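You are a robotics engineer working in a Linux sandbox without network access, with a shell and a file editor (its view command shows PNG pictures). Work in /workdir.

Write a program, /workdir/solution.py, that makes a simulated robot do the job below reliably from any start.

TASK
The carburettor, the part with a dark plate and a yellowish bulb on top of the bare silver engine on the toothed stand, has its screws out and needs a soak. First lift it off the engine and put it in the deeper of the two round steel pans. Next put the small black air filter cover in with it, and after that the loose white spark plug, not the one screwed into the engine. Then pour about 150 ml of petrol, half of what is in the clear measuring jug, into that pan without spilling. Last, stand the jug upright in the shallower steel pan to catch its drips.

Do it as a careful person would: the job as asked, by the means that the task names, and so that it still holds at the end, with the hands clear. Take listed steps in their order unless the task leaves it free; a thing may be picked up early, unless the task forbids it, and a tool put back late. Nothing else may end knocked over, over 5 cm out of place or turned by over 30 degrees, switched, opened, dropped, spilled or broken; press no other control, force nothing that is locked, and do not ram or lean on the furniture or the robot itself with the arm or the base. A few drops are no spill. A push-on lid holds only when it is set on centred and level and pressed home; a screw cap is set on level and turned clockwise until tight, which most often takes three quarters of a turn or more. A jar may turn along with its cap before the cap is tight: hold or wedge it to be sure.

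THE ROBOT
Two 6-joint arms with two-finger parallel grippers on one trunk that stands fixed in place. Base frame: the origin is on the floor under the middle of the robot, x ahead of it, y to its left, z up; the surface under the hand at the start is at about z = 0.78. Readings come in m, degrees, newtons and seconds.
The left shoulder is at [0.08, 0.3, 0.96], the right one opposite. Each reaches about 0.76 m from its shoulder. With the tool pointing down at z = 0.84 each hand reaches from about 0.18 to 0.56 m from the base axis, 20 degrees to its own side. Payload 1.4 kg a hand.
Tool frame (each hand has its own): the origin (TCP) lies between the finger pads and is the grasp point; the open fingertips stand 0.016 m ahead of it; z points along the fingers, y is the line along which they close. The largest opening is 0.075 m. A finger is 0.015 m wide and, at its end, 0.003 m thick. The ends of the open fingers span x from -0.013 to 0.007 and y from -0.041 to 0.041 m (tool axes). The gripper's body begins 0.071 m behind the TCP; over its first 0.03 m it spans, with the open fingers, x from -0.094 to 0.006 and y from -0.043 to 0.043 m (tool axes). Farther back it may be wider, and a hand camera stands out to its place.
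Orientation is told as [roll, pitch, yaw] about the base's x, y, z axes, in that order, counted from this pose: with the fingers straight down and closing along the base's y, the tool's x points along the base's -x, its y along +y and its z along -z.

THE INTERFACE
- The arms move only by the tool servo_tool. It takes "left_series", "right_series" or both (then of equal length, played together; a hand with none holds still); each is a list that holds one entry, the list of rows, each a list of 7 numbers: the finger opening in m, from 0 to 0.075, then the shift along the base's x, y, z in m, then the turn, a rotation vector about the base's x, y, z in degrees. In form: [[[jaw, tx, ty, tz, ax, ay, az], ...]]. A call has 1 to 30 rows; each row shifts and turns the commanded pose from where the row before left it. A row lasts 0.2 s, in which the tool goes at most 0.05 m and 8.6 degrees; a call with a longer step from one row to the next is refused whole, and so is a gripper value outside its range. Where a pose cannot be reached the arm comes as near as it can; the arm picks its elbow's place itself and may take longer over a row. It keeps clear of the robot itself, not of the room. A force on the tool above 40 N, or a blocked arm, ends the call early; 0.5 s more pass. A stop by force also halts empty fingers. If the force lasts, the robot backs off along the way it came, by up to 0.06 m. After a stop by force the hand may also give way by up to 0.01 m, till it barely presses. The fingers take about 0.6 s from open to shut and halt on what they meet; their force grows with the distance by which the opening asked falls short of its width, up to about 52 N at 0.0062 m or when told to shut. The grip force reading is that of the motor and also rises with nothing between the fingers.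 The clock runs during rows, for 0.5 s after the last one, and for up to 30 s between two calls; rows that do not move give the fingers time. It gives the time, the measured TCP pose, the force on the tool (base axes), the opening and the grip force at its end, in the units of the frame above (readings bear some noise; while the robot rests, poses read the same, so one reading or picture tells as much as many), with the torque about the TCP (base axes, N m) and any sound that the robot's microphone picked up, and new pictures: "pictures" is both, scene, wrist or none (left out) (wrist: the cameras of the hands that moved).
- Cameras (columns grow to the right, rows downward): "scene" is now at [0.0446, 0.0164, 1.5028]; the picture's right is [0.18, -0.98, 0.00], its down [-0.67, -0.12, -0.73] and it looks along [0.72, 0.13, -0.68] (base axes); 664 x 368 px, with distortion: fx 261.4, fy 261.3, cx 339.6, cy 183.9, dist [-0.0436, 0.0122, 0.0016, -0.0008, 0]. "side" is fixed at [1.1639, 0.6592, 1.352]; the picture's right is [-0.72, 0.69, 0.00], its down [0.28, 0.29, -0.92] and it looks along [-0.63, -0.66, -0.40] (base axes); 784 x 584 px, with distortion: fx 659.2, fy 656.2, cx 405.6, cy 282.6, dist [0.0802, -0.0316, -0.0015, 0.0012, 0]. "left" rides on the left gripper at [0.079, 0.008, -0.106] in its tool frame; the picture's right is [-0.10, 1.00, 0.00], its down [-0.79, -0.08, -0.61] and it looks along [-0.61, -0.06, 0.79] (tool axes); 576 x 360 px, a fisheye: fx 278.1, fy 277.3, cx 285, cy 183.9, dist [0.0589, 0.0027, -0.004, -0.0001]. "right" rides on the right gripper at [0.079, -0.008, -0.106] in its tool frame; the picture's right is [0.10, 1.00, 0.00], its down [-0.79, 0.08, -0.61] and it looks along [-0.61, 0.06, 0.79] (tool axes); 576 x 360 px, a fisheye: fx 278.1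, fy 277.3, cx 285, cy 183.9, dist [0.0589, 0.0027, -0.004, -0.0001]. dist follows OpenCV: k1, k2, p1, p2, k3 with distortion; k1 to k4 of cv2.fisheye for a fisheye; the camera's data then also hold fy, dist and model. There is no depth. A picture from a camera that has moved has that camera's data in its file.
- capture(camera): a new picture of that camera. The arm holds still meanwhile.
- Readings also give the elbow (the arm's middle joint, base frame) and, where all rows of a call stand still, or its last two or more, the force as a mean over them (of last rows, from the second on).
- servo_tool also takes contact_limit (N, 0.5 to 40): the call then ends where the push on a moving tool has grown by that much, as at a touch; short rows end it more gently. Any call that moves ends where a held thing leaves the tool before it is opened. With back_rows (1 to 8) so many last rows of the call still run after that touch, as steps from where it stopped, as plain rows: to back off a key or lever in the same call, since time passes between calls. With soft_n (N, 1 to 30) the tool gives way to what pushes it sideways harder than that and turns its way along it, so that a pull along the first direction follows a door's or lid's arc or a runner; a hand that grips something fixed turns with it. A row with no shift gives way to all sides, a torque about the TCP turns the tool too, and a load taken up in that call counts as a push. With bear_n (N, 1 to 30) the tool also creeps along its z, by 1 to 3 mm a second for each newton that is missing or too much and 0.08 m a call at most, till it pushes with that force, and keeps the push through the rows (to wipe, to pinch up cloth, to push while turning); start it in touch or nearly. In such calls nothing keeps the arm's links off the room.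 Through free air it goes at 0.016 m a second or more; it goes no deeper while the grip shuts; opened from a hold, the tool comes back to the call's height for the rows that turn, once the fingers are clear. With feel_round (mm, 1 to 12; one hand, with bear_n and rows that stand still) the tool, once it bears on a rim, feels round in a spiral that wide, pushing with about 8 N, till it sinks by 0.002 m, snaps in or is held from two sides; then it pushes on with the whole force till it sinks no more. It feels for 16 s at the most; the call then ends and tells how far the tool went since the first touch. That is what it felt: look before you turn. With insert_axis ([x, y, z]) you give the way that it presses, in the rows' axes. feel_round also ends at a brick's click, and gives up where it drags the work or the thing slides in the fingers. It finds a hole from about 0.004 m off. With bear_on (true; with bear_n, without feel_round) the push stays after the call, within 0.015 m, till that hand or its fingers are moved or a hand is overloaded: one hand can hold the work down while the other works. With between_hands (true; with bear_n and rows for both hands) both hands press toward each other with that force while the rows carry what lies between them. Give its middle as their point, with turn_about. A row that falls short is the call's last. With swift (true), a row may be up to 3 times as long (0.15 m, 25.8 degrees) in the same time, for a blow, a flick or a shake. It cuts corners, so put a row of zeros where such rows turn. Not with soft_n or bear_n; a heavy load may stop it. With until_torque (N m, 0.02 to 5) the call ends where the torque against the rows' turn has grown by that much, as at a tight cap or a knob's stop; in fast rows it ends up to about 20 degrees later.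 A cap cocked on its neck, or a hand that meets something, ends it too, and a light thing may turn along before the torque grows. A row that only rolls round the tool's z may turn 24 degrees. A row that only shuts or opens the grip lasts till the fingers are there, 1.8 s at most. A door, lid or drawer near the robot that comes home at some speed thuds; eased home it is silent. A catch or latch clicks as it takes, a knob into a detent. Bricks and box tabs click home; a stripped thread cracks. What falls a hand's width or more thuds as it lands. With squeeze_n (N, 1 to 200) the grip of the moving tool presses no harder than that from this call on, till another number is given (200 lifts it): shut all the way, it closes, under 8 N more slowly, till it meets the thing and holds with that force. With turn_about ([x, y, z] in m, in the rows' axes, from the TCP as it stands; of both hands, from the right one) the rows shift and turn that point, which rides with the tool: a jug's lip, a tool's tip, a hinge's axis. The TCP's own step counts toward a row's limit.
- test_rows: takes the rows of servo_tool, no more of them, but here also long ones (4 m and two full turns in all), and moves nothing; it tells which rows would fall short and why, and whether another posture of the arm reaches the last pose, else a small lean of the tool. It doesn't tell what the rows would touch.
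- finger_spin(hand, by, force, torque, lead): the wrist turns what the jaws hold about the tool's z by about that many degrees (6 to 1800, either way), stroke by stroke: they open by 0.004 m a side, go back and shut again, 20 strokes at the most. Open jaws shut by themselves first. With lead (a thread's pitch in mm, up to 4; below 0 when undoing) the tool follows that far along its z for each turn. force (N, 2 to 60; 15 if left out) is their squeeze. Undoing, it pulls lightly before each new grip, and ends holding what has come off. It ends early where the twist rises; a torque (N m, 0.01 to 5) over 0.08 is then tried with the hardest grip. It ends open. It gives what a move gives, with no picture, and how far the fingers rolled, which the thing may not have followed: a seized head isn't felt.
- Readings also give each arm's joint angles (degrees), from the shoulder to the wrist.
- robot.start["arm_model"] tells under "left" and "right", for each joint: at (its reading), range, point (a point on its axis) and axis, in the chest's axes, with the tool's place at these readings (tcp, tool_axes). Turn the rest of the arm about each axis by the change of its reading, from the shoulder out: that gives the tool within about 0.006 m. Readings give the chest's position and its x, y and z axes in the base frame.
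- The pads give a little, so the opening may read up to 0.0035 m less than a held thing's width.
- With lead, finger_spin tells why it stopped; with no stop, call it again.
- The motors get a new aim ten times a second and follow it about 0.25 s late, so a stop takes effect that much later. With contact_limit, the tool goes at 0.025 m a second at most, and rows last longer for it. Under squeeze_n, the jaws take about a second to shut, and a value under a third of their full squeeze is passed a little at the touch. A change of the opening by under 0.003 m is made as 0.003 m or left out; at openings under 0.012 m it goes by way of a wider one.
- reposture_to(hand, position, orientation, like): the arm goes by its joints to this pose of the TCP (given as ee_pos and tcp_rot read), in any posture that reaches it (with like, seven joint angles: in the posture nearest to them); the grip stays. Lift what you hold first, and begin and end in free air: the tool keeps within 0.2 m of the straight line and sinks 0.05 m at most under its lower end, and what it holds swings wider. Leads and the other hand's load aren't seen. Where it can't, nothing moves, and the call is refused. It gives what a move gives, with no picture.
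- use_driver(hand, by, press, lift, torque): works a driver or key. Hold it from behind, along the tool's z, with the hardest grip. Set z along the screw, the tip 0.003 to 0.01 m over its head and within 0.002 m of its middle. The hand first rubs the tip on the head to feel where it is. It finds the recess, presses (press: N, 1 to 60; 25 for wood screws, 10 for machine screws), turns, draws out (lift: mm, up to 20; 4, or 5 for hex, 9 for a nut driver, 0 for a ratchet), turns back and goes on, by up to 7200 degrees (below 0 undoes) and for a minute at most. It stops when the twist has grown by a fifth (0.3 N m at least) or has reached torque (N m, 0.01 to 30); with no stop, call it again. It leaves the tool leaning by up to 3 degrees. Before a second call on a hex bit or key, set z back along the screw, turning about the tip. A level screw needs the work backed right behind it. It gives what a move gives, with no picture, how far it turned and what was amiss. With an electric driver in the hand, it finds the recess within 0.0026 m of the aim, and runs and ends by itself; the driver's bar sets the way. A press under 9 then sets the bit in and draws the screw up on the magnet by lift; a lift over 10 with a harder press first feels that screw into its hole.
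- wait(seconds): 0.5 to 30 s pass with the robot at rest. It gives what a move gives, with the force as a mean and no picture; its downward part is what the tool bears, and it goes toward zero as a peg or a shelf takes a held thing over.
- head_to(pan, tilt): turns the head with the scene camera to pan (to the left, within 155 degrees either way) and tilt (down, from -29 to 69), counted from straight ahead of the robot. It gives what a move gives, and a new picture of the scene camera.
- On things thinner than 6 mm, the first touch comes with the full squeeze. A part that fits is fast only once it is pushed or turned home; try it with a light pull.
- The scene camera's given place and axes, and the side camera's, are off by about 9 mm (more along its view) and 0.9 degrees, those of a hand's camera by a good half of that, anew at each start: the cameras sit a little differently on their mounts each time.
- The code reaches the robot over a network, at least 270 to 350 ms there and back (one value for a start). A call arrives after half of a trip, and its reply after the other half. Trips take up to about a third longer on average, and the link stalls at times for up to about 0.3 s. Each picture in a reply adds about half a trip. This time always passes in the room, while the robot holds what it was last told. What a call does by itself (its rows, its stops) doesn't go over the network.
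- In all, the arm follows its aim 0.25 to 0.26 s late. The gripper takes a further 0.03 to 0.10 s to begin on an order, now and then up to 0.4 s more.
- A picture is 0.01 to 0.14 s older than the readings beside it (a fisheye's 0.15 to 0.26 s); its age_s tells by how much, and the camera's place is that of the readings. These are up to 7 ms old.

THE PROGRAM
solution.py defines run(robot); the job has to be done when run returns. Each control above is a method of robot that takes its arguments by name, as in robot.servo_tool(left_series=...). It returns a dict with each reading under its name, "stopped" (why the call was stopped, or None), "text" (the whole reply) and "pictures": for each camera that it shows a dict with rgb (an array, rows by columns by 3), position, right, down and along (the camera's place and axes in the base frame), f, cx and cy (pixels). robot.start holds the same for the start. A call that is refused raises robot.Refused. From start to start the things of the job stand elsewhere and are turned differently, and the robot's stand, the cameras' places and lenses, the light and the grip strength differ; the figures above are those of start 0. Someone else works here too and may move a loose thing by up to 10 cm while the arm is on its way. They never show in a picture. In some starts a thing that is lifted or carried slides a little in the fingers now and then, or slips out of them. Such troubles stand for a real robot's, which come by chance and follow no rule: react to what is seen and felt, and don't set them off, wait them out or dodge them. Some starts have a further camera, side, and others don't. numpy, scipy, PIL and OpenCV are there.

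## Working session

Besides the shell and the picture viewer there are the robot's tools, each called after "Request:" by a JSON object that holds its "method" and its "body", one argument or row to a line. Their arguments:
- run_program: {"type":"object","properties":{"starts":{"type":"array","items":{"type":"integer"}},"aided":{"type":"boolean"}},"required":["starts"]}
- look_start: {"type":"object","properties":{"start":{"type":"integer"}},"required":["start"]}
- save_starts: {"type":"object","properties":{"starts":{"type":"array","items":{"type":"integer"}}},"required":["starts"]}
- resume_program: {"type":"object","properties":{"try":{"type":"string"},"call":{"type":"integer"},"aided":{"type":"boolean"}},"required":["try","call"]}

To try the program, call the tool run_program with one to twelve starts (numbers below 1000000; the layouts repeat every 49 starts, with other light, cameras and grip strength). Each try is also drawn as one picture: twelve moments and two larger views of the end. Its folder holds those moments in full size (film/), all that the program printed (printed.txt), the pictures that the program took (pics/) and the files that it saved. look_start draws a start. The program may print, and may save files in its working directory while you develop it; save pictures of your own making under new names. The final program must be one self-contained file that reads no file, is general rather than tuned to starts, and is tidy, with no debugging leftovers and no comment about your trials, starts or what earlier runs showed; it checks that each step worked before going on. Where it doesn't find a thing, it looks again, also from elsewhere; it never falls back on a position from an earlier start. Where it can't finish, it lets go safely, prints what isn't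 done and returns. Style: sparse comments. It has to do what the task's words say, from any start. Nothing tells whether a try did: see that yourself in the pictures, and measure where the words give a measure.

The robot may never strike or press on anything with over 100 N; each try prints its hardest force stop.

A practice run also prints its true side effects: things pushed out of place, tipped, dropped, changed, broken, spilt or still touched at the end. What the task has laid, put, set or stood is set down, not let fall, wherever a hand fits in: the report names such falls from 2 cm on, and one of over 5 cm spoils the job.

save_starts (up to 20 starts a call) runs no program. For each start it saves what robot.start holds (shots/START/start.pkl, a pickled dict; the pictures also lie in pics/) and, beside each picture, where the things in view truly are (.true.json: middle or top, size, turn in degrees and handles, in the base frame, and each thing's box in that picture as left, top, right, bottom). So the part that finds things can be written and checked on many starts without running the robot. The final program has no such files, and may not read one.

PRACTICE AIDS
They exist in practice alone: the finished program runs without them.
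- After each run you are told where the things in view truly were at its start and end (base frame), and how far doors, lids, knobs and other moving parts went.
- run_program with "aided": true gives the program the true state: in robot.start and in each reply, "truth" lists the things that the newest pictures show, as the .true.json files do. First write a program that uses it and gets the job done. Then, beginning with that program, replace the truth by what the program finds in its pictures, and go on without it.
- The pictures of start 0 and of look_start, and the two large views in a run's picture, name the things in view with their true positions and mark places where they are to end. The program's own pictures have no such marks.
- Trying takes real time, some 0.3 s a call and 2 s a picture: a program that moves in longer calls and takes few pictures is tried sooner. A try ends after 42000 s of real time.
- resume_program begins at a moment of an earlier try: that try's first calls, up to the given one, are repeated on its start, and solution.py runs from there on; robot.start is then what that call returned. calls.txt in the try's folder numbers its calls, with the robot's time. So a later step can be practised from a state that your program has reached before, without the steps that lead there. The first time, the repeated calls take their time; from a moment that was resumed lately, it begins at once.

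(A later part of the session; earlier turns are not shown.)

```bash
cd /workdir && cat src/e_fit.py src/f_things.py
```

```text
from d_plan import *
# Kinds of marks: any edge, a step in brightness, a step in yellowness, red print.
EDGE, LIGHT, WARM, RED = range(4)
BINS = 8
YELLOW = np.float32([-3.2, 7.2, -4.0])


def ring(r, z, at=(0, 0), n=32):
    a = np.linspace(0, 2 * np.pi, n + 1)
    return np.c_[at[0] + r * np.cos(a), at[1] + r * np.sin(a), np.full(n + 1, z)]


def loop(corners, z):
    return np.array([(x, y, z) for x, y in list(corners) + [corners[0]]])


def square(half, step):
    u = np.arange(-round(half / step), round(half / step) + 1) * step
    return np.stack(np.meshgrid(u, u, [0.0]), -1).reshape(-1, 3)


def corners_of(solid):
    kind, a, b = solid[:3]
    if kind == "box":
        return np.stack(np.meshgrid(*zip(a, b)), -1).reshape(-1, 3)
    if kind == "prism":
        return np.vstack([loop(a, z) for z in b])
    if kind == "drum":
        return np.vstack([ring(a, z) for z in b])
    if kind == "wall":
        return np.vstack([ring(r + solid[3], z) for r, z in (a, b)])
    ball = np.vstack([ring(math.cos(t), math.sin(t), n=12) for t in np.linspace(-1.4, 1.4, 7)]) * solid[3]
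    return np.vstack([ball + a, ball + b])


def thinned(points, cell):
    return points[np.unique(np.round(points / cell).astype(int), axis=0, return_index=True)[1]]


def facing(direction):
    z = unit(direction)
    x = unit(np.cross(z, UP if abs(z[2]) < 0.999 else (1, 0, 0)))
    return np.array([x, np.cross(z, x), z]).T


def in_sight(distance, points, eye, depth):
    rays = eye - points
    rays /= np.linalg.norm(rays, axis=1)[:, None]
    steps = np.arange(0.0, min(depth, np.linalg.norm(eye - points.mean(0)) - 0.03), 0.0035)
    return distance(points[:, None] + rays[:, None] * steps[:, None]).min(1, initial=1) > -0.001


class Shape:
    """A thing's solids, and the marks that their outlines and its painted or creased lines leave in a picture."""

    def __init__(self, parts, lines=(), clear=False):
        self.solids = [solid for solid, _ in parts]
        self.parts = [(corners_of(solid), marks) for solid, marks in parts]
        self.lines = [(np.array(points, float), marks) for points, marks in lines]
        self.clear = clear
        points = np.vstack([p for p, _ in self.parts])
        self.hull = points[ConvexHull(points).vertices]
        self.middle = (points.min(0) + points.max(0)) / 2
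        self.radius = np.linalg.norm(points - self.middle, axis=1).max()

    def distance(self, points):
        return np.min([solid_distance(solid, points) for solid in self.solids], 0)

    @functools.cache
    def skin(self, cell):
        """Points all over the surface."""
        spans = [np.arange(a, b + 0.001, 0.002) for a, b in zip(self.hull.min(0), self.hull.max(0))]
        points = np.stack(np.meshgrid(*spans), -1).reshape(-1, 3)
        return thinned(np.vstack([self.hull, points[np.abs(self.distance(points)) < 0.001]]), cell)

    def marks(self, eye, spacing):
        """Rows of point, tangent, kind and weight, as seen from the eye; all in the thing's axes."""
        axes = facing(self.middle - eye)

        def flat(points):
            local = (points - eye) @ axes
            return local[:, :2] / local[:, 2:] * np.linalg.norm(self.middle - eye)

        curves = list(self.lines)
        for points, marks in self.parts:
            order = cv2.convexHull(flat(points).astype(np.float32) * 1000, clockwise=True, returnPoints=False)[:, 0]
            curves.append((points[np.r_[order, order[0]]], marks))
        rows = []
        for points, marks in curves:
            run = np.r_[0, np.cumsum(np.linalg.norm(np.diff(flat(points), axis=0), axis=1) + 1e-9)]
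            n = max(min(len(points), 10), round(run[-1] / spacing))
            at = np.interp((np.arange(n) + 0.5) / n * run[-1], run, np.arange(len(run)))
            along = np.diff(points, axis=0)[at.astype(int)]
            spots = points[at.astype(int)] + along * (at % 1)[:, None]
            rows += [np.c_[spots, along, np.full(n, kind), np.full(n, weight * run[-1] / n)]
                     for kind, weight in marks.items()]
        rows = np.vstack(rows)
        return rows[in_sight(self.distance, rows[:, :3], eye, 0.001 if self.clear else 1.6 * self.radius)]


def edge_filters():
    y, x = np.mgrid[-6:7, -6:7].astype(np.float32)
    for a in np.arange(BINS) * np.pi / BINS:
        along, across = x * math.cos(a) + y * math.sin(a), x * math.sin(a) - y * math.cos(a)
        kernel = across * np.exp(-along ** 2 / 12.5 - across ** 2 / 2)
        yield 2 * kernel / np.abs(kernel).sum()


def blurred(image, sigma):
    if sigma > 3:
        size = (2 * round(sigma * 1.2) + 1,) * 2
        return cv2.blur(cv2.blur(image, size), size)
    return cv2.GaussianBlur(image, (0, 0), sigma)


class Patch:
    """The part of a picture that shows a ball of space, as maps of the marks found there."""

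    def __init__(self, view, centre, radius, cell=0.0007):
        self.view = view
        self.far = np.linalg.norm(centre - view.eye)
        self.axes = facing(centre - view.eye)
        wide = math.tan(math.asin(min(radius / self.far, 0.8)))
        self.f = min(1.2 * view.f[0], self.far / cell, 170 / wide)
        self.half = int(wide * self.f) + 6
        u = np.arange(-self.half, self.half + 1) / self.f
        px = view.project(np.dstack(np.meshgrid(u, u) + (np.ones((len(u),) * 2),)) @ self.axes.T + view.eye)
        self.valid = view.inside(px) * sample(view.clear(), px, cv2.INTER_NEAREST).astype(np.float32)
        rgb = blurred(view.rgb, 0.5 * view.f[0] / self.f) if self.f < 0.8 * view.f[0] else view.rgb
        self.rgb = sample(rgb, px, cv2.INTER_CUBIC)
        self.log = np.log(self.rgb + np.float32(14))
        self.grey = self.log.mean(2)
        edges = np.abs([cv2.filter2D(self.grey, -1, kernel) for kernel in edge_filters()]) * self.valid
        strongest = edges.max(0)
        edges *= (edges / (strongest + 1e-6)) ** 2
        self.edges = np.tanh(edges / (0.02 + 1.5 * blurred(strongest, 3)))
        self.cache = {}

    def maps(self, kind, slack):
        if (kind, slack) in self.cache:
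            return self.cache[kind, slack]
        r = slack * self.f / self.far
        if kind in (LIGHT, WARM):
            sigma = max(0.8 * r, 1.0)
            level = blurred(self.grey / 0.4 if kind == LIGHT else self.log @ YELLOW, sigma)
            gy, gx = np.float32(2.5 * sigma) * np.array(np.gradient(level))
            maps = [np.tanh(gx * math.sin(a) - gy * math.cos(a)) for a in np.arange(BINS) * np.pi / BINS]
        else:
            maps = self.edges
            if kind == RED:
                size = 2 * round(0.003 * self.f / self.far) + 3
                red = cv2.morphologyEx(blurred(self.log[..., 0] - self.log[..., 1], 1.0), cv2.MORPH_TOPHAT,
                                       np.ones((size, size)))
                maps = [np.tanh((red / 0.08) ** 2) * self.valid]
            disc = cv2.getStructuringElement(cv2.MORPH_ELLIPSE, (2 * round(0.5 * r) + 1,) * 2)
            maps = [blurred(cv2.dilate(m, disc), max(0.45 * r, 0.6)) for m in maps]
            maps = [1.6 * (m - blurred(m, 2 * r + 4)) for m in maps]
        self.cache[kind, slack] = np.vstack([m * self.valid for m in maps])
        return self.cache[kind, slack]

    def scorer(self, shape, T, slack, blocked=None):
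        """A function that rates poses near T by the marks found, and the share of the marks in view."""
        rows = shape.marks(apply(inv(T), self.view.eye), max(shape.radius / 20, slack * shape.radius / 0.05))
        if not len(rows):
            return lambda poses: np.zeros(len(poses)), 0.0
        rows[:, 7] /= np.abs(rows[:, 7]).sum()
        if blocked is not None:
            rows[:, 7] *= in_sight(blocked, apply(T, rows[:, :3]), self.view.eye, 0.3)
        local = (apply(T, rows[:, :3]) - self.view.eye) @ self.axes
        along = rows[:, 3:6] @ T[:3, :3].T @ self.axes
        along = along[:, :2] * local[:, 2:] - local[:, :2] * along[:, 2:]
        way = np.round(np.arctan2(along[:, 1], along[:, 0]) / np.pi * BINS).astype(int) % (2 * BINS)
        kinds, size = rows[:, 6].astype(int), 2 * self.half + 1
        weights = np.float32(rows[:, 7] * np.where((way >= BINS) & np.isin(kinds, (LIGHT, WARM)), -1, 1))
        offsets = np.float32((way % BINS) * size * (kinds != RED))
        points = np.float32(np.c_[rows[:, :3], np.ones(len(rows))].T)
        camera = np.array([[self.f, 0, self.half], [0, self.f, self.half], [0, 0, 1]]) @ inv(
            pose(self.axes, self.view.eye))[:3]

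        def rate(poses):
            cameras = np.float32(camera @ poses).reshape(-1, 4)
            total = 0
            for kind in set(kinds):
                some = kinds == kind
                x, y, z = (cameras @ points[:, some]).reshape(len(poses), 3, -1).transpose(1, 0, 2)
                z = np.maximum(z, 0.01)
                total += cv2.remap(self.maps(kind, slack), x / z, np.clip(y / z, 0, size - 1) + offsets[some],
                                   cv2.INTER_LINEAR) @ weights[some]
            return total

        seen = sample(self.valid, local[:, :2] / local[:, 2:] * self.f + self.half)
        return rate, float(seen @ np.abs(weights))


def patches_of(views, centre, radius, cell=0.0007):
    return [Patch(v, centre, radius, cell) for v in views
            if v.inside(v.project(centre), -20) and unit(centre - v.eye) @ v.pose[:3, 2] > 0.4]


def search(shape, views, poses, shifts, slack, keep=1):
    """Tries every pose at every shift. Gives the best few that differ, with their scores."""
    centre = apply(poses[0], shape.middle)
    patches = patches_of(views, centre, shape.radius + np.linalg.norm(shifts, axis=1).max() + 0.01, slack / 3)
    found = []
    for T in poses if patches else ():
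        tries = np.tile(T, (len(shifts), 1, 1))
        tries[:, :3, 3] += shifts
        scores = np.mean([p.scorer(shape, T, slack)[0](tries) for p in patches], 0)
        found.append((scores.max(), tries[scores.argmax()]))
    return distinct(found, keep)


def distinct(found, keep, far=0.015, angle=35):
    best = []
    for score, T in sorted(found, key=lambda f: -f[0]):
        if len(best) < keep and all(np.greater(gap(T, other), (far, angle)).any() for _, other in best):
            best.append((score, T))
    return best


def moved(T, pivot, x):
    """The pose after each row's turn (a rotation vector about the pivot) and shift."""
    R = Rotation.from_rotvec(x[:, :3]).as_matrix()
    out = np.tile(T, (len(x), 1, 1))
    out[:, :3, :3], out[:, :3, 3] = R @ T[:3, :3], R @ (T[:3, 3] - pivot) + pivot + x[:, 3:6]
    return out


def climb(rater, spread, rounds=3):
    """The best score and parameters, from coarse to fine. rater(x, slack) gives a score for rows near x."""
    rng, n = np.random.default_rng(0), len(spread)
    mean, cov = np.zeros(n), np.eye(n) / 3
    for slack in (0.005, 0.0025, 0.001):
        rate = rater(mean * spread, slack)
        cov = 3 * cov + 0.003 * np.eye(n)
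        for count in [500] + [200] * rounds:
            z = mean + rng.normal(size=(count, n)) @ np.linalg.cholesky(cov).T
            scores = rate(z * spread)
            elite = z[np.argsort(0.003 * (z ** 2).sum(1) - scores)[:20]]
            mean, cov = elite.mean(0), 0.8 * np.cov(elite.T) + 0.2 * cov
    return float(scores.max()), mean * spread


def fit(shape, views, T, shift, turn, pivot=None, blocked=None, floor=None):
    """Moves a pose by about the given shifts (m) and turns (degrees) to where the marks agree best."""
    spread = np.r_[np.radians(np.ones(3) * turn), np.ones(3) * shift]
    centre = apply(T, shape.middle)
    patches = patches_of(views, centre, shape.radius + 2.5 * spread[3:].max() + 0.012)
    if not patches:
        return 0.0, T

    def poses(x):
        out = moved(T, centre if pivot is None else pivot, np.atleast_2d(x))
        if floor is not None:
            out[:, 2, 3] = np.maximum(out[:, 2, 3], floor - (out[:, 2, :3] @ shape.hull.T).min(1))
        return out

    def rater(near, slack):
        rates, seen = zip(*[p.scorer(shape, poses(near)[0], slack, blocked) for p in patches])
        return lambda x: sum(rate(poses(x)) for rate in rates) / max(sum(seen), 0.4 * len(seen))

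    score, best = climb(rater, spread)
    return score, poses(best)[0]
from e_fit import *
PLAIN, DARK = {EDGE: 1}, {EDGE: 0.7, LIGHT: -0.7}
PLATE = np.array([(-0.0387, -0.033), (-0.036, -0.039), (-0.030, -0.0415), (0.014, -0.0415), (0.020, -0.039),
                  (0.0225, -0.033), (0.0225, 0.0315), (0.020, 0.0385), (0.014, 0.0415), (0.002, 0.0415),
                  (-0.008, 0.0375), (-0.033, 0.0143), (-0.0387, 0.0043)])
FLANGE = np.array([(0.0165, -0.0424), (0.0205, -0.0374), (0.028, 0), (0.0312, 0.0407), (-0.0312, 0.0407),
                   (-0.028, 0), (-0.0205, -0.0374), (-0.0165, -0.0424)])


def oblong(x0, y0, x1, y1, z):
    return loop([(x0, y0), (x1, y0), (x1, y1), (x0, y1)], z)


CARB = Shape([(("prism", PLATE, (0.0286, 0.037)), {EDGE: 1, LIGHT: -0.3}),
              (("box", (-0.0135, -0.0066, 0), (0.032, 0.032, 0.029)), {LIGHT: -0.4}),
              (("rod", (0.0315, 0.015, 0.0165), (0.0365, 0.015, 0.0165), 0.0084), {WARM: 2.5}),
              (("rod", (-0.012, -0.048, 0.024), (-0.012, -0.048, 0.0277), 0.0061), {WARM: 2.5}),
              (("box", (0.005, 0.03, 0.006), (0.036, 0.048, 0.024)), {})],
             [(loop(PLATE, 0.037), {EDGE: 0.5}), (ring(0.0052, 0.0364, (0.0053, 0.0153)), {LIGHT: -1.5}),
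              (oblong(-0.0155, -0.0365, -0.004, -0.0295, 0.0364), {LIGHT: 1}),
              (oblong(0.003, -0.0325, 0.0135, -0.0265, 0.0364), {LIGHT: 1})])
BULB = Shape([(("rod", (0, 0, 0), (0, 0, 0.001), 0.0084), {WARM: 1, LIGHT: 0.5})])
BULB_AT, SEAT = np.array([0.035, 0.015, 0.0165]), 0.251
ON_ENGINE = pose(p=(-0.010, -0.003, SEAT))
ENGINE = Shape([(("rod", heading(a) * 0.07 + UP * 0.12, heading(a) * 0.102 + UP * 0.005, 0.0055), DARK)
                for a in (11, 101, 191, 281)]
               + [(("drum", 0.094, (0.127, 0.133)), {}),
                  (("box", (-0.071, -0.091, 0.14), (0.048, 0.069, 0.243)), {}),
                  (("box", (-0.055, -0.063, 0.14), (0.04, -0.025, 0.266)), {}),
                  (("rod", (0.006, 0.057, 0.19), (0.006, 0.097, 0.19), 0.012), {}),
                  (("rod", (-0.031, 0.067, 0.238), (-0.108, 0.028, 0.228), 0.008), {}),
                  (("rod", (-0.108, 0.028, 0.228), (-0.154, -0.028, 0.164), 0.008), {})],
               [(ring(0.0885, 0.1335), {EDGE: 1, LIGHT: 1})])
COVER = Shape([(("prism", FLANGE, (0, 0.0136)), DARK),
               (("box", (-0.017, -0.027, 0.0106), (0.017, 0.0372, 0.0266)), DARK)],
              [(ring(0.005, 0.0285, (0, -0.0185)), {EDGE: 1.2, LIGHT: -1.2})])
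PLUG = Shape([(("drum", 0.0018, (-0.024, -0.013)), {EDGE: 0.5}),
              (("drum", 0.0054, (-0.015, 0.004)), {EDGE: 0.7, LIGHT: 0.8}),
              (("drum", 0.0096, (0.0025, 0.014)), {EDGE: 0.6}),
              (("drum", 0.0068, (0.012, 0.0222)), {EDGE: 0.5, LIGHT: -0.7})])
TIN = Shape([(("wall", (0.0735, 0.003), (0.080, 0.054), 0.003), {}), (("drum", 0.072, (0, 0.004)), {})],
            [(ring(0.0828, 0.0572), PLAIN), (ring(0.0772, 0.0565), {EDGE: 0.5, LIGHT: -0.5}),
             (ring(0.0703, 0.0045), {EDGE: 0.3, LIGHT: 0.7})])
DISH = Shape([(("wall", (0.0655, 0.012), (0.0715, 0.039), 0.002), {EDGE: 0.5}), (("drum", 0.06, (0, 0.013)), {})],
             [(ring(0.0724, 0.0408), {EDGE: 1, LIGHT: -0.3}), (ring(0.0635, 0.0135), {EDGE: 0.4})])
SCALE_ML = np.arange(9) * 125.0
SCALE_Z = np.array([0.0018, 0.0195, 0.0362, 0.0522, 0.0674, 0.082, 0.096, 0.1093, 0.1222])
SPOUT = np.array([-0.0695, 0, 0.145])
AROUND = np.arange(0, 361, 6)


def jug_wall(degrees, z):
    a, z = np.broadcast_arrays(np.radians(degrees), z)
    r = 0.0481 + 0.079 * z
    return np.stack([r * np.cos(a), r * np.sin(a), z], -1)


def jug_shape():
    rim = jug_wall(AROUND, 0.145) * (0.99, 0.99, 1) - np.outer(np.exp(-((AROUND - 180) / 17) ** 2), (0.01, 0, 0))
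    lines = [(rim, PLAIN), (ring(0.0492, 0.005), {EDGE: 0.8})]
    for k, z in enumerate(SCALE_Z[1:]):
        lines.append((jug_wall((-112, -107, -96 if k % 2 else -103), z), {RED: 1.3}))
        lines += [(jug_wall((-93, -85, -67 if k == 7 else -76), z + dz), {RED: 1.3}) for dz in (-0.002, 0.002) if k % 2]
    hook = [(0.0932, 0, 0.0355), (0.0964, 0, 0.12), (0.088, 0, 0.1315), (0.06, 0, 0.135)]
    return Shape([(("wall", (0.0475, 0.001), (0.0588, 0.1445), 0.001), {EDGE: 0.8})]
                 + [(("rod", a, b, np.array([0.005, 0.0095, 0.005])), {EDGE: 1.2}) for a, b in zip(hook, hook[1:])],
                 lines, clear=True)


JUG = jug_shape()


def petrol_surfaces(up, volumes):
    """Where the surface meets the jug's wall at each volume (ml), with up given in the jug's axes."""
    r, a, ml = np.meshgrid(np.sqrt((np.arange(12) + 0.5) / 12), AROUND[1:], np.arange(2.5, 1240, 5))
    drops = jug_wall(a, np.interp(ml, np.r_[SCALE_ML, 1240], np.r_[SCALE_Z, 0.144]))
    drops[..., :2] *= r[..., None]
    low, high = (jug_wall(AROUND, z) * (0.972, 0.972, 1) for z in (SCALE_Z[0], 0.144))
    for level in np.quantile(drops @ up, np.divide(volumes, 1240)):
        share = (level - low @ up) / ((high - low) @ up)
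        yield Shape([(JUG.solids[0], {})], [((low + (high - low) * share[:, None])[share > 0], PLAIN)], clear=True)


def resting_poses(shape, centre):
    """The ways in which a shape with this centre of mass can lie, the most upright first."""
    planes = ConvexHull(shape.hull).equations
    heights = -planes @ np.r_[centre, 1]
    feet = centre + planes[:, :3] * heights[:, None]
    stable = (feet @ planes[:, :3].T + planes[:, 3]).max(1) < 0.003
    rests = []
    for k in np.argsort(heights):
        up = -planes[k, :3]
        if stable[k] and all(up @ T[2, :3] < 0.94 for T in rests):
            R = np.eye(3) if up[2] > 0.999 else facing(up).T
            rests.append(pose(R, np.r_[-(R @ shape.middle)[:2], -planes[k, 3]]))
    return sorted(rests, key=lambda T: -T[2, 2])


# sure: the score from which a match is beyond doubt; pinches: (cost, point, axis along which the fingers close)
Kind = namedtuple("Kind", "label shape sure yaws rests pinches opening", defaults=([np.eye(4)], (), JAW))
X, Y, Z = np.eye(3)
KINDS = {
    "carb": Kind("carburettor", CARB, 0.28, range(0, 360, 12), resting_poses(CARB, (0.003, 0.005, 0.022)),
                 [(0, (-0.008, -0.022, 0.0355), X), (6, (-0.005, 0.013, 0.016), Y), (6, (0.006, 0.012, 0.0185), Z),
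                  (12, (-0.01, -0.024, 0.033), Z)]),
    "cover": Kind("air filter cover", COVER, 0.36, range(0, 360, 12), resting_poses(COVER, (0, 0.003, 0.011)),
                  [(0, (0, 0.005, 0.008), X), (3, (0, -0.012, 0.008), X), (15, (0, 0.005, 0.026), X),
                   (6, (0, 0.003, 0.0133), Z)]),
    "plug": Kind("spark plug", PLUG, 0.34, range(0, 360, 15), [pose(rot(Y * np.pi / 2), UP * 0.0096)],
                 [(0, (0, 0, 0.007), heading(a)) for a in (90, 60, 120)], 0.04),
    "tin": Kind("deep pan", TIN, 0.28, [0]),
    "dish": Kind("shallow pan", DISH, 0.24, [0]),
    "jug": Kind("measuring jug", JUG, 0.22, range(0, 360, 6))}
```

```bash
cd /workdir && cat src/g_scene.py; cat exp/diag.py exp/dry.py exp/wrap.py tools/sim.py tools/notes.py tools/build.py tools/sub.py tools/par.sh
```

```text
from f_things import *
PARTS = ("carb", "cover", "plug")
TILES = np.stack(np.meshgrid(np.arange(0.3, 0.9, 0.16), np.arange(-0.56, 0.6, 0.16), BENCH), -1).reshape(-1, 3)
AHEAD = (0, 52)
LIKELY = 0.7


def best_of(found):
    return max(found, key=lambda f: f[0], default=(0.0, None))


def lying(kind, ground, rests, every=1):
    return [pose(rot_z(yaw), ground) @ rest for rest in rests for yaw in kind.yaws[::every]]


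def scan(shape, view, poses, step):
    """The best match on each tile of the bench."""
    return [found for tile in TILES
            for found in search(shape, [view], [shifted(T, tile) for T in poses], square(0.08, step), step)]


def in_hand(shape, shots, H):
    """A held thing's pose in the tool's axes. It is taken to have slid only where that fits clearly better."""
    views, pads = [shot.from_tool() for shot in shots], np.zeros(3)
    score, kept = fit(shape, views, H, (0.003, 0.002, 0.003), 3, pads)
    tries = search(shape, views, [pose(rot(Y * a)) @ H for a in np.radians(np.arange(-28, 29, 7))],
                   square(0.024, 0.002)[:, [0, 2, 1]], 0.003, keep=3)
    better, slid = best_of(fit(shape, views, T, (0.005, 0.002, 0.005), (3, 8, 3), pads) for _, T in tries)
    return slid if better > score + 0.08 else kept


def petrol_in(shot, H):
    """How well the surface shows in the held jug, and the volume (ml) under it."""
    patch, up = Patch(shot.from_tool(), apply(H, JUG.middle), JUG.radius + 0.015), shot.tool[2, :3]
    volumes = np.arange(40, 460, 8)
    volume = volumes[np.argmax([patch.scorer(surface, H, 0.003)[0](H[None])[0]
                                for surface in petrol_surfaces(up @ H[:3, :3], volumes)])]

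    def state(x):
        """Rows hold the jug's turn and shift, the error of the vertical and the change of the volume."""
        poses = moved(H, np.zeros(3), x)
        return poses, np.einsum("ni,nij->nj", up + np.cross(x[:, 6:9], up), poses[:, :3, :3])

    def rater(near, slack, jug_weight=1.5):
        (P,), (was,) = state(near[None])
        jug, surface = (patch.scorer(shape, P, slack)[0] for shape in (JUG, *petrol_surfaces(was, [volume + near[9]])))

        def rate(x):
            poses, ups = state(x)
            shear = np.tile(np.eye(4), (len(x), 1, 1))
            shear[:, 2, :2] = was[:2] / was[2] - ups[:, :2] / ups[:, 2:]
            shear[:, 2, 3] = (x[:, 9] - near[9]) * SCALE_Z[4] / SCALE_ML[4]
            return jug_weight * jug(poses) + surface(poses @ shear)

        return rate

    best = climb(rater, np.r_[np.radians([2] * 3), [0.002] * 3, np.radians([1] * 3), 25], rounds=8)[1]
    return rater(best, 0.001, 0)(best[None])[0], volume + best[9], *state(best[None])


class Scene(World):
    """Finds the things in pictures and keeps track of where they are."""

    def __init__(self, rig):
        super().__init__()
        self.rig = rig
        self.before = {}

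    def where(self, name):
        return self.things[name][0]

    def middle(self, name):
        return apply(self.where(name), KINDS[name].shape.middle)

    def in_tin(self, name):
        offset = self.middle(name) - self.where("tin")[:3, 3]
        return np.hypot(*offset[:2]) < 0.072 and offset[2] < 0.085

    def note(self, name, T):
        if name == "tin" and name in self.things:
            for part in [part for part in PARTS if part in self.things and self.in_tin(part)]:
                self.note(part, shifted(self.where(part), T[:3, 3] - self.where(name)[:3, 3]))
        if name == "carb" and name not in self.before:
            stand = pose(rot_z(bearing(T[:3, 0])), np.r_[T[:2, 3], BENCH + SEAT]) @ inv(ON_ENGINE)
            self.things["engine"] = (stand, ENGINE.solids)
        self.things[name] = (T, KINDS[name].shape.solids)

    def hiding(self, name):
        return lambda points: self.distance(points, (name, "bench", "trunk", "jug")) + 0.002

    def look(self, pan=None, tilt=None):
        """A picture from the head, with the arms masked."""
        rig = self.rig
        reply = rig.call("capture", camera="scene") if pan is None else rig.call("head_to", pan=pan, tilt=tilt)
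        view = rig.cal.place(View(reply["pictures"]["scene"]))
        for arm in rig.arms:
            centres, radii = arm_balls(arm, arm.q[None])
            view.balls += tuple(zip(centres[0, radii > 0], radii[radii > 0]))
        return view

    def find_edge(self, view):
        xs = np.arange(0.19, 0.45, 0.004)
        grid = np.stack(np.meshgrid(xs, np.linspace(-0.5, 0.5, 60), BENCH), -1)[:, :, 0]
        grey = np.log(sample(view.rgb, view.project(grid)).mean(2) + 12)
        self.edge = xs[1 + np.median(grey[:, 2:] - grey[:, :-2], 0).argmax()]

    def on_engine(self, view):
        """Likely poses of the carburettor: a yellow bulb within reach, with the plate and the stand that go with it."""
        bulbs = [f for f in scan(BULB, view, [pose(p=UP * (SEAT + BULB_AT[2]))], 0.003)
                 if min(np.hypot(*(f[1][:2, 3] - arm.foot[:2])) for arm in self.rig.arms) < 0.62]
        for bulb, B in distinct(bulbs, 4):
            turned = [B @ pose(rot_z(yaw)) @ pose(p=-BULB_AT) for yaw in range(0, 360, 8)]
            for plate, T in search(CARB, [view], turned, square(0.004, 0.002), 0.003, keep=3):
                stands = [T @ pose(rot_z(yaw)) @ inv(ON_ENGINE) for yaw in (-6, 0, 6)]
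                yield bulb / 2 + plate + best_of(search(ENGINE, [view], stands, square(0.008, 0.002), 0.004))[0], T

    def changes(self, name, view):
        """Places where the bench looks different since a thing was picked up, with their sizes."""
        before = self.before[name]
        rays = view.rays(np.dstack(np.meshgrid(np.arange(view.w), np.arange(view.h))))
        px = before.project(view.eye + rays)
        now, then = (blurred(np.log(rgb + np.float32(14)), 0.8) for rgb in (view.rgb, sample(before.rgb, px)))
        now -= np.median(now - then, (0, 1))
        near = np.ones((3, 3), np.uint8)
        change = np.maximum(now - cv2.dilate(then, near), cv2.erode(then, near) - now).max(2)
        change *= before.inside(px) * view.clear() * sample(before.clear(), px)
        labels, count = ndimage.label(cv2.morphologyEx(np.uint8(change > 0.1), cv2.MORPH_CLOSE, near, iterations=2))
        for k in np.argsort(-ndimage.sum(change, labels, range(1, count + 1)))[:8]:
            rows, cols = np.nonzero(labels == k + 1)
            path = view.eye + np.arange(0.3, 1.25, 0.003)[:, None] * rays[int(rows.mean()), int(cols.mean())]
            for skip in ((name, "trunk"), set(self.things) - {"bench"}) if len(rows) > 8 else ():
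                for spot in path[self.distance(path, skip) < 0.014][:1]:
                    yield np.r_[spot[:2], BENCH if spot[2] < BENCH + 0.016 else spot[2] - 0.012]

    def guesses(self, name, view):
        """Poses at which the head's picture may show a thing, the likeliest first."""
        kind = KINDS[name]
        if name in self.before:
            places = list(thinned(np.array([self.ground(name, self.where(name)), *self.changes(name, view)]), 0.01))
            found = [f for ground in places for f in
                     search(kind.shape, [view], lying(kind, ground, kind.rests, 2), square(0.036, 0.004), 0.004)]
        elif name == "carb":
            found = self.on_engine(view)
        else:
            poses = lying(kind, np.zeros(3), kind.rests[:1], max(1, len(kind.yaws) // 15))
            found = [(score + 0.2 * in_sight(self.hiding(name), apply(T, [kind.shape.middle]), view.eye, 0.5)[0], T)
                     for score, T in scan(kind.shape, view, poses, 0.004)]
        return [T for _, T in distinct(found, 3, 0.05, 360)]

    @staticmethod
    def ground(name, T):
        shape = KINDS[name].shape
        centre = apply(T, shape.middle) if name in PARTS else T[:3, 3]
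        return np.r_[centre[:2], max(apply(T, shape.hull)[:, 2].min(), BENCH)]

    def identify(self, name, views, guess):
        """The score and pose of the best match near a guess. What has been handled may lie any way up, or lean."""
        kind, ground, handled = KINDS[name], self.ground(name, guess), name in self.before
        raised = ground[2] > BENCH + 0.003
        shifts = np.vstack([square(0.03, 0.003) + UP * z for z in ((-0.016, -0.008, 0, 0.008, 0.016)
                                                                    if raised and handled else (0,))])
        tries = search(kind.shape, views, lying(kind, ground, kind.rests if handled else kind.rests[:1]),
                       shifts, 0.004, keep=6 if handled else 3)
        hiding = self.hiding(name)
        found = [fit(kind.shape, views, T, (0.005, 0.005, 0.004 if raised else 0.0005), (0.5, 0.5, 8), blocked=hiding)
                 for _, T in tries]
        for _, T in tries if handled else ():
            score, T = fit(kind.shape, views, T, 0.008, 15, blocked=hiding, floor=BENCH - 0.001)
            found.append((score - 0.03, T))
        return best_of(found)

    def track(self, name, shot, head):
        """Updates a thing's pose from a hand's and the head's picture. Tells whether it has been moved."""
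        kind, T, hiding = KINDS[name], self.where(name), self.hiding(name)
        views, spread = [shot, head], ((0.004, 0.004, 0.001), (0.3, 0.3, 3))
        here = fit(kind.shape, views, T, *spread, blocked=hiding)[0]
        tries = [f for tile in square(0.076, 0.076)
                 for f in search(kind.shape, views, [shifted(T, tile)], square(0.04, 0.004), 0.004)]
        there, other = best_of(fit(kind.shape, views, U, *spread, blocked=hiding) for _, U in distinct(tries, 2))
        if there > max(here + 0.05, LIKELY * kind.sure) and gap(T, other)[0] > 0.012:
            self.note(name, other)
            return True
        if here < 0.4 * kind.sure:
            raise Trouble(f"the {kind.label} is not where it was")
        score, T = fit(kind.shape, [shot], T, *spread, blocked=hiding)
        if score > LIKELY * kind.sure:
            self.note(name, T)
        return False
NAMES={'carb':'carburettor','cover':'air filter cover','plug':'new spark plug','tin':'steel wash tin','dish':'screw dish','jug':'measuring jug'}
def say(*a):
    with open('diag.txt','a') as f: print(f'[{len(LOG)-1}]',*a,file=f)
def err(n,T):
    t=TRUTH.get(NAMES[n])
    if t is None or T is None: return ''
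    c=apply(T,{'carb':(0,0,0.0185),'cover':(0,0,0.0133),'plug':(0,0,0),'tin':(0,0,0.0285),'dish':(0,0,0.0205),'jug':(0.0155,0,0.072)}[n])
    d=(c-t['centre'])*1e3; y=wrap(bearing(T[:3,2 if n=='plug' else 0])-t['yaw']) if n not in('tin','dish') else 0
    return f"err {d[0]:.0f},{d[1]:.0f},{d[2]:.0f} yaw {y:.0f} tilt {math.degrees(math.acos(np.clip(T[2,2],-1,1))):.0f}/{t['tilt']:.0f}"
_vi=View.__init__
def _init(s,p):
    _vi(s,p); s.i=len(LOG)-1; s.truth=dict(TRUTH)
View.__init__=_init
def bare(v): return {k:x for k,x in v.__dict__.items() if k not in('rgb','links')}
def spy(owner,name,after):
    get,put=(owner.__getitem__,owner.__setitem__) if isinstance(owner,dict) else (lambda n:getattr(owner,n),lambda n,f:setattr(owner,n,f))
    f=get(name)
    def g(*a,**k):
        t=time.process_time(); pre={n:x[0] for n,x in JOB[0].scene.things.items() if x[1]}; out='raised'
        try:
            out=f(*a,**k); return out
        finally: after(out,time.process_time()-t,pre,*a,**k)
    put(name,g)
JOB=[None]; _ji=Job.__init__
def _jinit(s,r): _ji(s,r); JOB[0]=s
Job.__init__=_jinit
def _n(shape): return next(n for n,k in KINDS.items() if k.shape is shape)
def a_id(out,t,pre,sc,n,views,guess):
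    NOTES.append(('identify',n,[bare(v) for v in views],guess,pre,list(sc.before),out)); say('identify',n,len(views),f'{out[0]:.2f}',err(n,out[1]),'guess',err(n,guess),f'{t:.0f}s')
spy(Scene,'identify',a_id)
def a_tr(out,t,pre,sc,n,shot,head):
    NOTES.append(('track',n,[bare(shot),bare(head)],None,pre,list(sc.before),(out,sc.where(n)))); say('track',n,out,'was',err(n,pre[n]),'now',err(n,sc.where(n)),f'{t:.0f}s')
spy(Scene,'track',a_tr)
def a_ih(out,t,pre,shape,shots,H):
    n=_n(shape); NOTES.append(('in_hand',n,[bare(v) for v in shots],H,pre,[],out)); say('in_hand',n,'was',err(n,shots[-1].tool@H),'now',err(n,shots[-1].tool@out),f'w {shots[-1].opening} {t:.0f}s')
spy(globals(),'in_hand',a_ih)
def a_pe(out,t,pre,shots,H):
    NOTES.append(('petrol','jug',[bare(v) for v in shots],H,pre,[],out)); say('petrol',f'{out[0]:.2f}',out[1],{k:v for k,v in TRUTH.get(NAMES['jug'],{}).items() if k not in('name','centre','size','yaw','box','handles','foot_top_z')})
spy(globals(),'petrol_in',a_pe)
_rel=Worker.release
def _release(s,arm,o):
    n=arm.load.name; _rel(s,arm,o); say('release',n,((s.scene.middle(n)-s.scene.where('dish' if n=='jug' else 'tin')[:3,3])*1e3).round())
Worker.release=_release
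_fit=fit
def fit(shape,views,T,shift,turn,*a,**k):
    import sys
    out=_fit(shape,views,T,shift,turn,*a,**k); who=sys._getframe(1).f_code.co_name
    if who in('transfer','jug_in_dish'):
        n=_n(shape); NOTES.append(('after',n,[bare(v) for v in views],T,{n:x[0] for n,x in JOB[0].scene.things.items() if x[1]},[],out)); say('after',n,len(views),f'{out[0]:.2f}','was',err(n,T),'now',err(n,out[1]))
    return out
_print=print
def print(*a,**k):
    _print(*a,**k)
    if 'file' not in k: say(*a)
_tt=Job.tilt_to; _pi=petrol_in; POURED=[0]
def _tilt(s,arm,az,tilt,step=0.012,turn=3.0):
    if tilt>60: POURED[0]=150
    return _tt(s,arm,az,min(tilt,50))
Job.tilt_to=_tilt
def petrol_in(shots,H):
    s,v=_pi(shots,H); return s,v-POURED[0]
import pickle, traceback, time
np.set_printoptions(precision=4,suppress=True,linewidth=170)
LOG=[]; TRUTH={}; NOTES=[]
class Spy:
    def __init__(s,r):
        s.r=r; s.start=r.start; s.Refused=r.Refused; LOG.append(('start',{},r.start)); s.upd(r.start)
    def upd(s,o):
        for t in o.get('truth') or []: TRUTH[t['name']]=t
    def __getattr__(s,n):
        f=getattr(s.r,n)
        def g(**kw):
            o=f(**kw); o['real']=time.time(); LOG.append((n,kw,o)); s.upd(o)
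            if o.get('stopped'): print(f'   [{len(LOG)-1}] stopped:',o['stopped'][:200])
            return o
        return g
_run=globals().get('run')
def run(robot):
    t=time.process_time(); t0=time.time()
    try: (globals().get('main') or _run)(Spy(robot))
    except Exception: print(traceback.format_exc())
    finally:
        P=[p for n,k,o in LOG for p in (o.get('pictures') or {}).values()]; B=[cv2.imencode('.png',np.asarray(p.pop('rgb'),np.uint8))[1] for p in P]
        for i in range(0,len(B),40): pickle.dump(B[i:i+40],open(f'img{i//40}.pkl','wb'))
        pickle.dump(LOG,open('log.pkl','wb')); pickle.dump(NOTES,open('notes.pkl','wb')); print('cpu',round(time.process_time()-t),'real',round(time.time()-t0))
"""offline planning check: perfect servo, perception from truth. usage: par.sh tools/sim.py [starts]"""
import sys,os,time,pickle,traceback
sys.path[:0]=['/workdir/src','/workdir/tools']
from lay import truth
import h_job,g_scene
from h_job import *
np.set_printoptions(precision=3,suppress=True,linewidth=170)
NAMES={'carb':'carburettor','cover':'air filter cover','plug':'new spark plug','tin':'steel wash tin','dish':'screw dish','jug':'measuring jug'}
class Robot:
    class Refused(Exception): pass
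    def __init__(s,k):
        s.start=pickle.load(open(f'/workdir/shots/{k}/start.pkl','rb')); T=truth(k); s.now=dict(s.start)
        s.P={n:pose(rot_z(T[m]['yaw']),T[m]['centre'][:2]+[T[m]['foot_top_z'][0]]) for n,m in NAMES.items()}
        s.P['jug']=s.P['jug']@pose(p=[-0.0155,0,0]); s.P['plug']=shifted(s.P['plug'],UP*0.009)@pose(rot(Y*np.pi/2))
        s.ch={h:Kinematics(s.start['arm_model'][h],pose(np.eye(3),s.start['chest position'])) for h in SIDES}
        s.cmd={h:s.ch[h].home.copy() for h in SIDES}; s.T=dict(s.cmd); s.held={}; s.rows=s.calls=s.pics=0; s.notes=[]
    def servo_tool(s,**kw):
        h='left' if 'left_series' in kw else 'right'; far=False; s.calls+=1
        for r in kw[h+'_series'][0]:
            assert np.linalg.norm(r[1:4])<=0.05 and np.linalg.norm(r[4:])<=8.6 and 0<=r[0]<=0.075,r
            s.rows+=1; C=s.cmd[h]; s.cmd[h]=C=pose(rot(np.radians(r[4:]))@C[:3,:3],C[:3,3]+r[1:4]); q=s.ch[h].solve(C)
            if np.isnan(q).any() or (q<s.ch[h].low).any() or (q>s.ch[h].high).any(): far=True; continue
            s.T[h]=C; s.now[h+'_joint angles']=np.insert(np.degrees(q),2,0).tolist(); s.now[h+'_ee_pos']=C[:3,3].tolist()
            s.now[h+'_tcp_rot']=Rotation.from_matrix(C[:3,:3]@DOWN_POSE).as_euler('xyz',degrees=True).tolist()
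            if r[0]==0 and h not in s.held:
                n=min(s.P,key=lambda n:KINDS[n].shape.distance(apply(inv(s.P[n]),C[:3,3])))
                s.held[h]=(n,inv(C)@s.P[n]); s.now[h+'_width']={'carb':.059,'cover':.056,'plug':.02}.get(n,.0096)
            elif r[0]>0:
                if h in s.held:
                    n=s.held.pop(h)[0]; ref=s.P['tin' if n!='jug' else 'dish']; d=(apply(s.P[n],KINDS[n].shape.middle)-ref[:3,3])*1e3
                    s.notes.append(f"{n}@{d[0]:.0f},{d[1]:.0f},{d[2]:.0f} y{bearing(s.P[n][:3,0 if n!='plug' else 2]):.0f} t{math.degrees(math.acos(min(1,s.P[n][2,2]))):.0f} r{s.ch[h].room(q):.0f}")
                s.now[h+'_width']=r[0]
            if h in s.held: s.P[s.held[h][0]]=C@s.held[h][1]
        if far: s.notes.append('FAR'); s.cmd[h]=s.T[h].copy()
        return dict(s.now,**({'x out of reach':1} if far else {}))
    def capture(s,camera): s.pics+=1; return dict(pictures=s.start['pictures'])
    def head_to(s,**kw): s.pics+=1; return dict(s.now)
    def wait(s,**kw): return dict(s.now)
def stub(R):
    Calibration.solve=lambda c:{'a':8}; Calibration.learn=lambda c,s:None
    Scene.guesses=lambda s,n,v:[R.P[n]]; Scene.identify=lambda s,n,v,g:(0.5,R.P[n]); Scene.track=lambda s,n,a,b:False
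    def edge(s,v): s.edge=R.P['carb'][0,3]-0.222
    Scene.find_edge=edge; h_job.in_hand=lambda sh,shots,H:H
    h_job.fit=lambda sh,v,T,*a,**k:(0.5,T); vols=iter([300,150,150]); h_job.petrol_in=lambda s,H:(0.5,next(vols))
if __name__=='__main__':
    starts=[int(x) for x in sys.argv[2:]] or sorted(int(x) for x in os.listdir('/workdir/shots'))
    for k in starts[int(sys.argv[1])::2]:
        R=Robot(k); stub(R); t=time.process_time(); h_job.print=lambda s:R.notes.append('|'+s+'|')
        try: run(R)
        except Exception: print(traceback.format_exc())
        print(f's {k:2d} cpu {time.process_time()-t:.0f} calls {R.calls} rows {R.rows} pics {R.pics}',' ; '.join(R.notes),flush=True)
from data import *
from h_job import *
import g_scene
cv2.setNumThreads(1)
Note=namedtuple('Note','what name views T things before out')
def notes(run):
    log=logio.load(run); out=[]
    for w,n,V,T,pre,bef,o in pickle.load(open(f'/workdir/runs/{run}/notes.pkl','rb')):
        vs=[]
        for d in V:
            v=object.__new__(Shot if 'side' in d else View); v.__dict__.update(d); v.rgb=list(log[v.i][2]['pictures'].values())[0]['rgb']; v.links=None; v.name=w; vs.append(v)
        out.append(Note(w,n,vs,T,pre,bef,o))
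    head=next(v for N in out for v in N.views if not v.fisheye)
    ov=View(next(o for n,k,o in log if n=='head_to')['pictures']['scene'])
    st=log[0][2]; c=Frozen({h:Kinematics(st['arm_model'][h],pose(np.array(st['chest axes']).T,st['chest position'])) for h in SIDES},ov)
    D=inv(head.told)@head.pose; c.head=np.r_[rotvec(D[:3,:3]),D[:3,3]]; c.log=log
    return c,out
class Frozen(Calibration):
    def place(s,v):
        if not isinstance(v,Shot): return super().place(v)
        if not hasattr(v,'base'): v.base=v.tool@inv(twist(v.own)); v.mnt=inv(v.tool)@v.pose
        v.tool=v.base@twist(v.own); v.pose=v.tool@v.mnt; return v
def scene_of(N):
    sc=Scene(None)
    sc.note('carb',N.things['engine']@ON_ENGINE); sc.before={n:None for n in N.before}; sc.things.pop('carb')
    for n,T in N.things.items():
        if n in KINDS: sc.things[n]=(T,KINDS[n].shape.solids)
    return sc
CEN={'carb':(0,0,0.0185),'cover':(0,0,0.0133),'plug':(0,0,0),'tin':(0,0,0.0285),'dish':(0,0,0.0205),'jug':(0.0155,0,0.072)}
def err(n,T,v): return ((apply(T,CEN[n])-v.truth[NAMES[n]]['centre'])*1e3).round().astype(int)
def runs(p): return sorted(os.path.basename(d) for d in glob.glob(f'/workdir/runs/{p}_start*'))
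import sys,re,glob
def body(f):
    return ''.join(l for l in open(f) if not re.match(r'from [a-z]_\w+ import \*',l)).strip('\n')
parts=[body(f) for f in sorted(glob.glob('/workdir/src/[a-z]_*.py'))]
if len(sys.argv)>1:
    parts.append(body('/workdir/exp/wrap.py'))
    parts+=[body(f'/workdir/exp/{n}.py') for n in sys.argv[1:] if n!='log']
open('/workdir/solution.py','w').write('\n\n\n'.join(parts)+'\n')
def sub(f,a,b,n=1):
    f='/workdir/'+f; s=open(f).read(); assert s.count(a)>=1,(f,a); open(f,'w').write(s.replace(a,b) if n==0 else s.replace(a,b,n))
#!/bin/bash
export OMP_NUM_THREADS=1 OPENBLAS_NUM_THREADS=1; f=$1; shift
python $f 0 "$@" >/tmp/o0 2>&1 & python $f 1 "$@" >/tmp/o1 2>&1; wait
if grep -q Traceback /tmp/o0 /tmp/o1; then cat /tmp/o0 /tmp/o1; else sort -k2,2 -s /tmp/o0 /tmp/o1; fi
```

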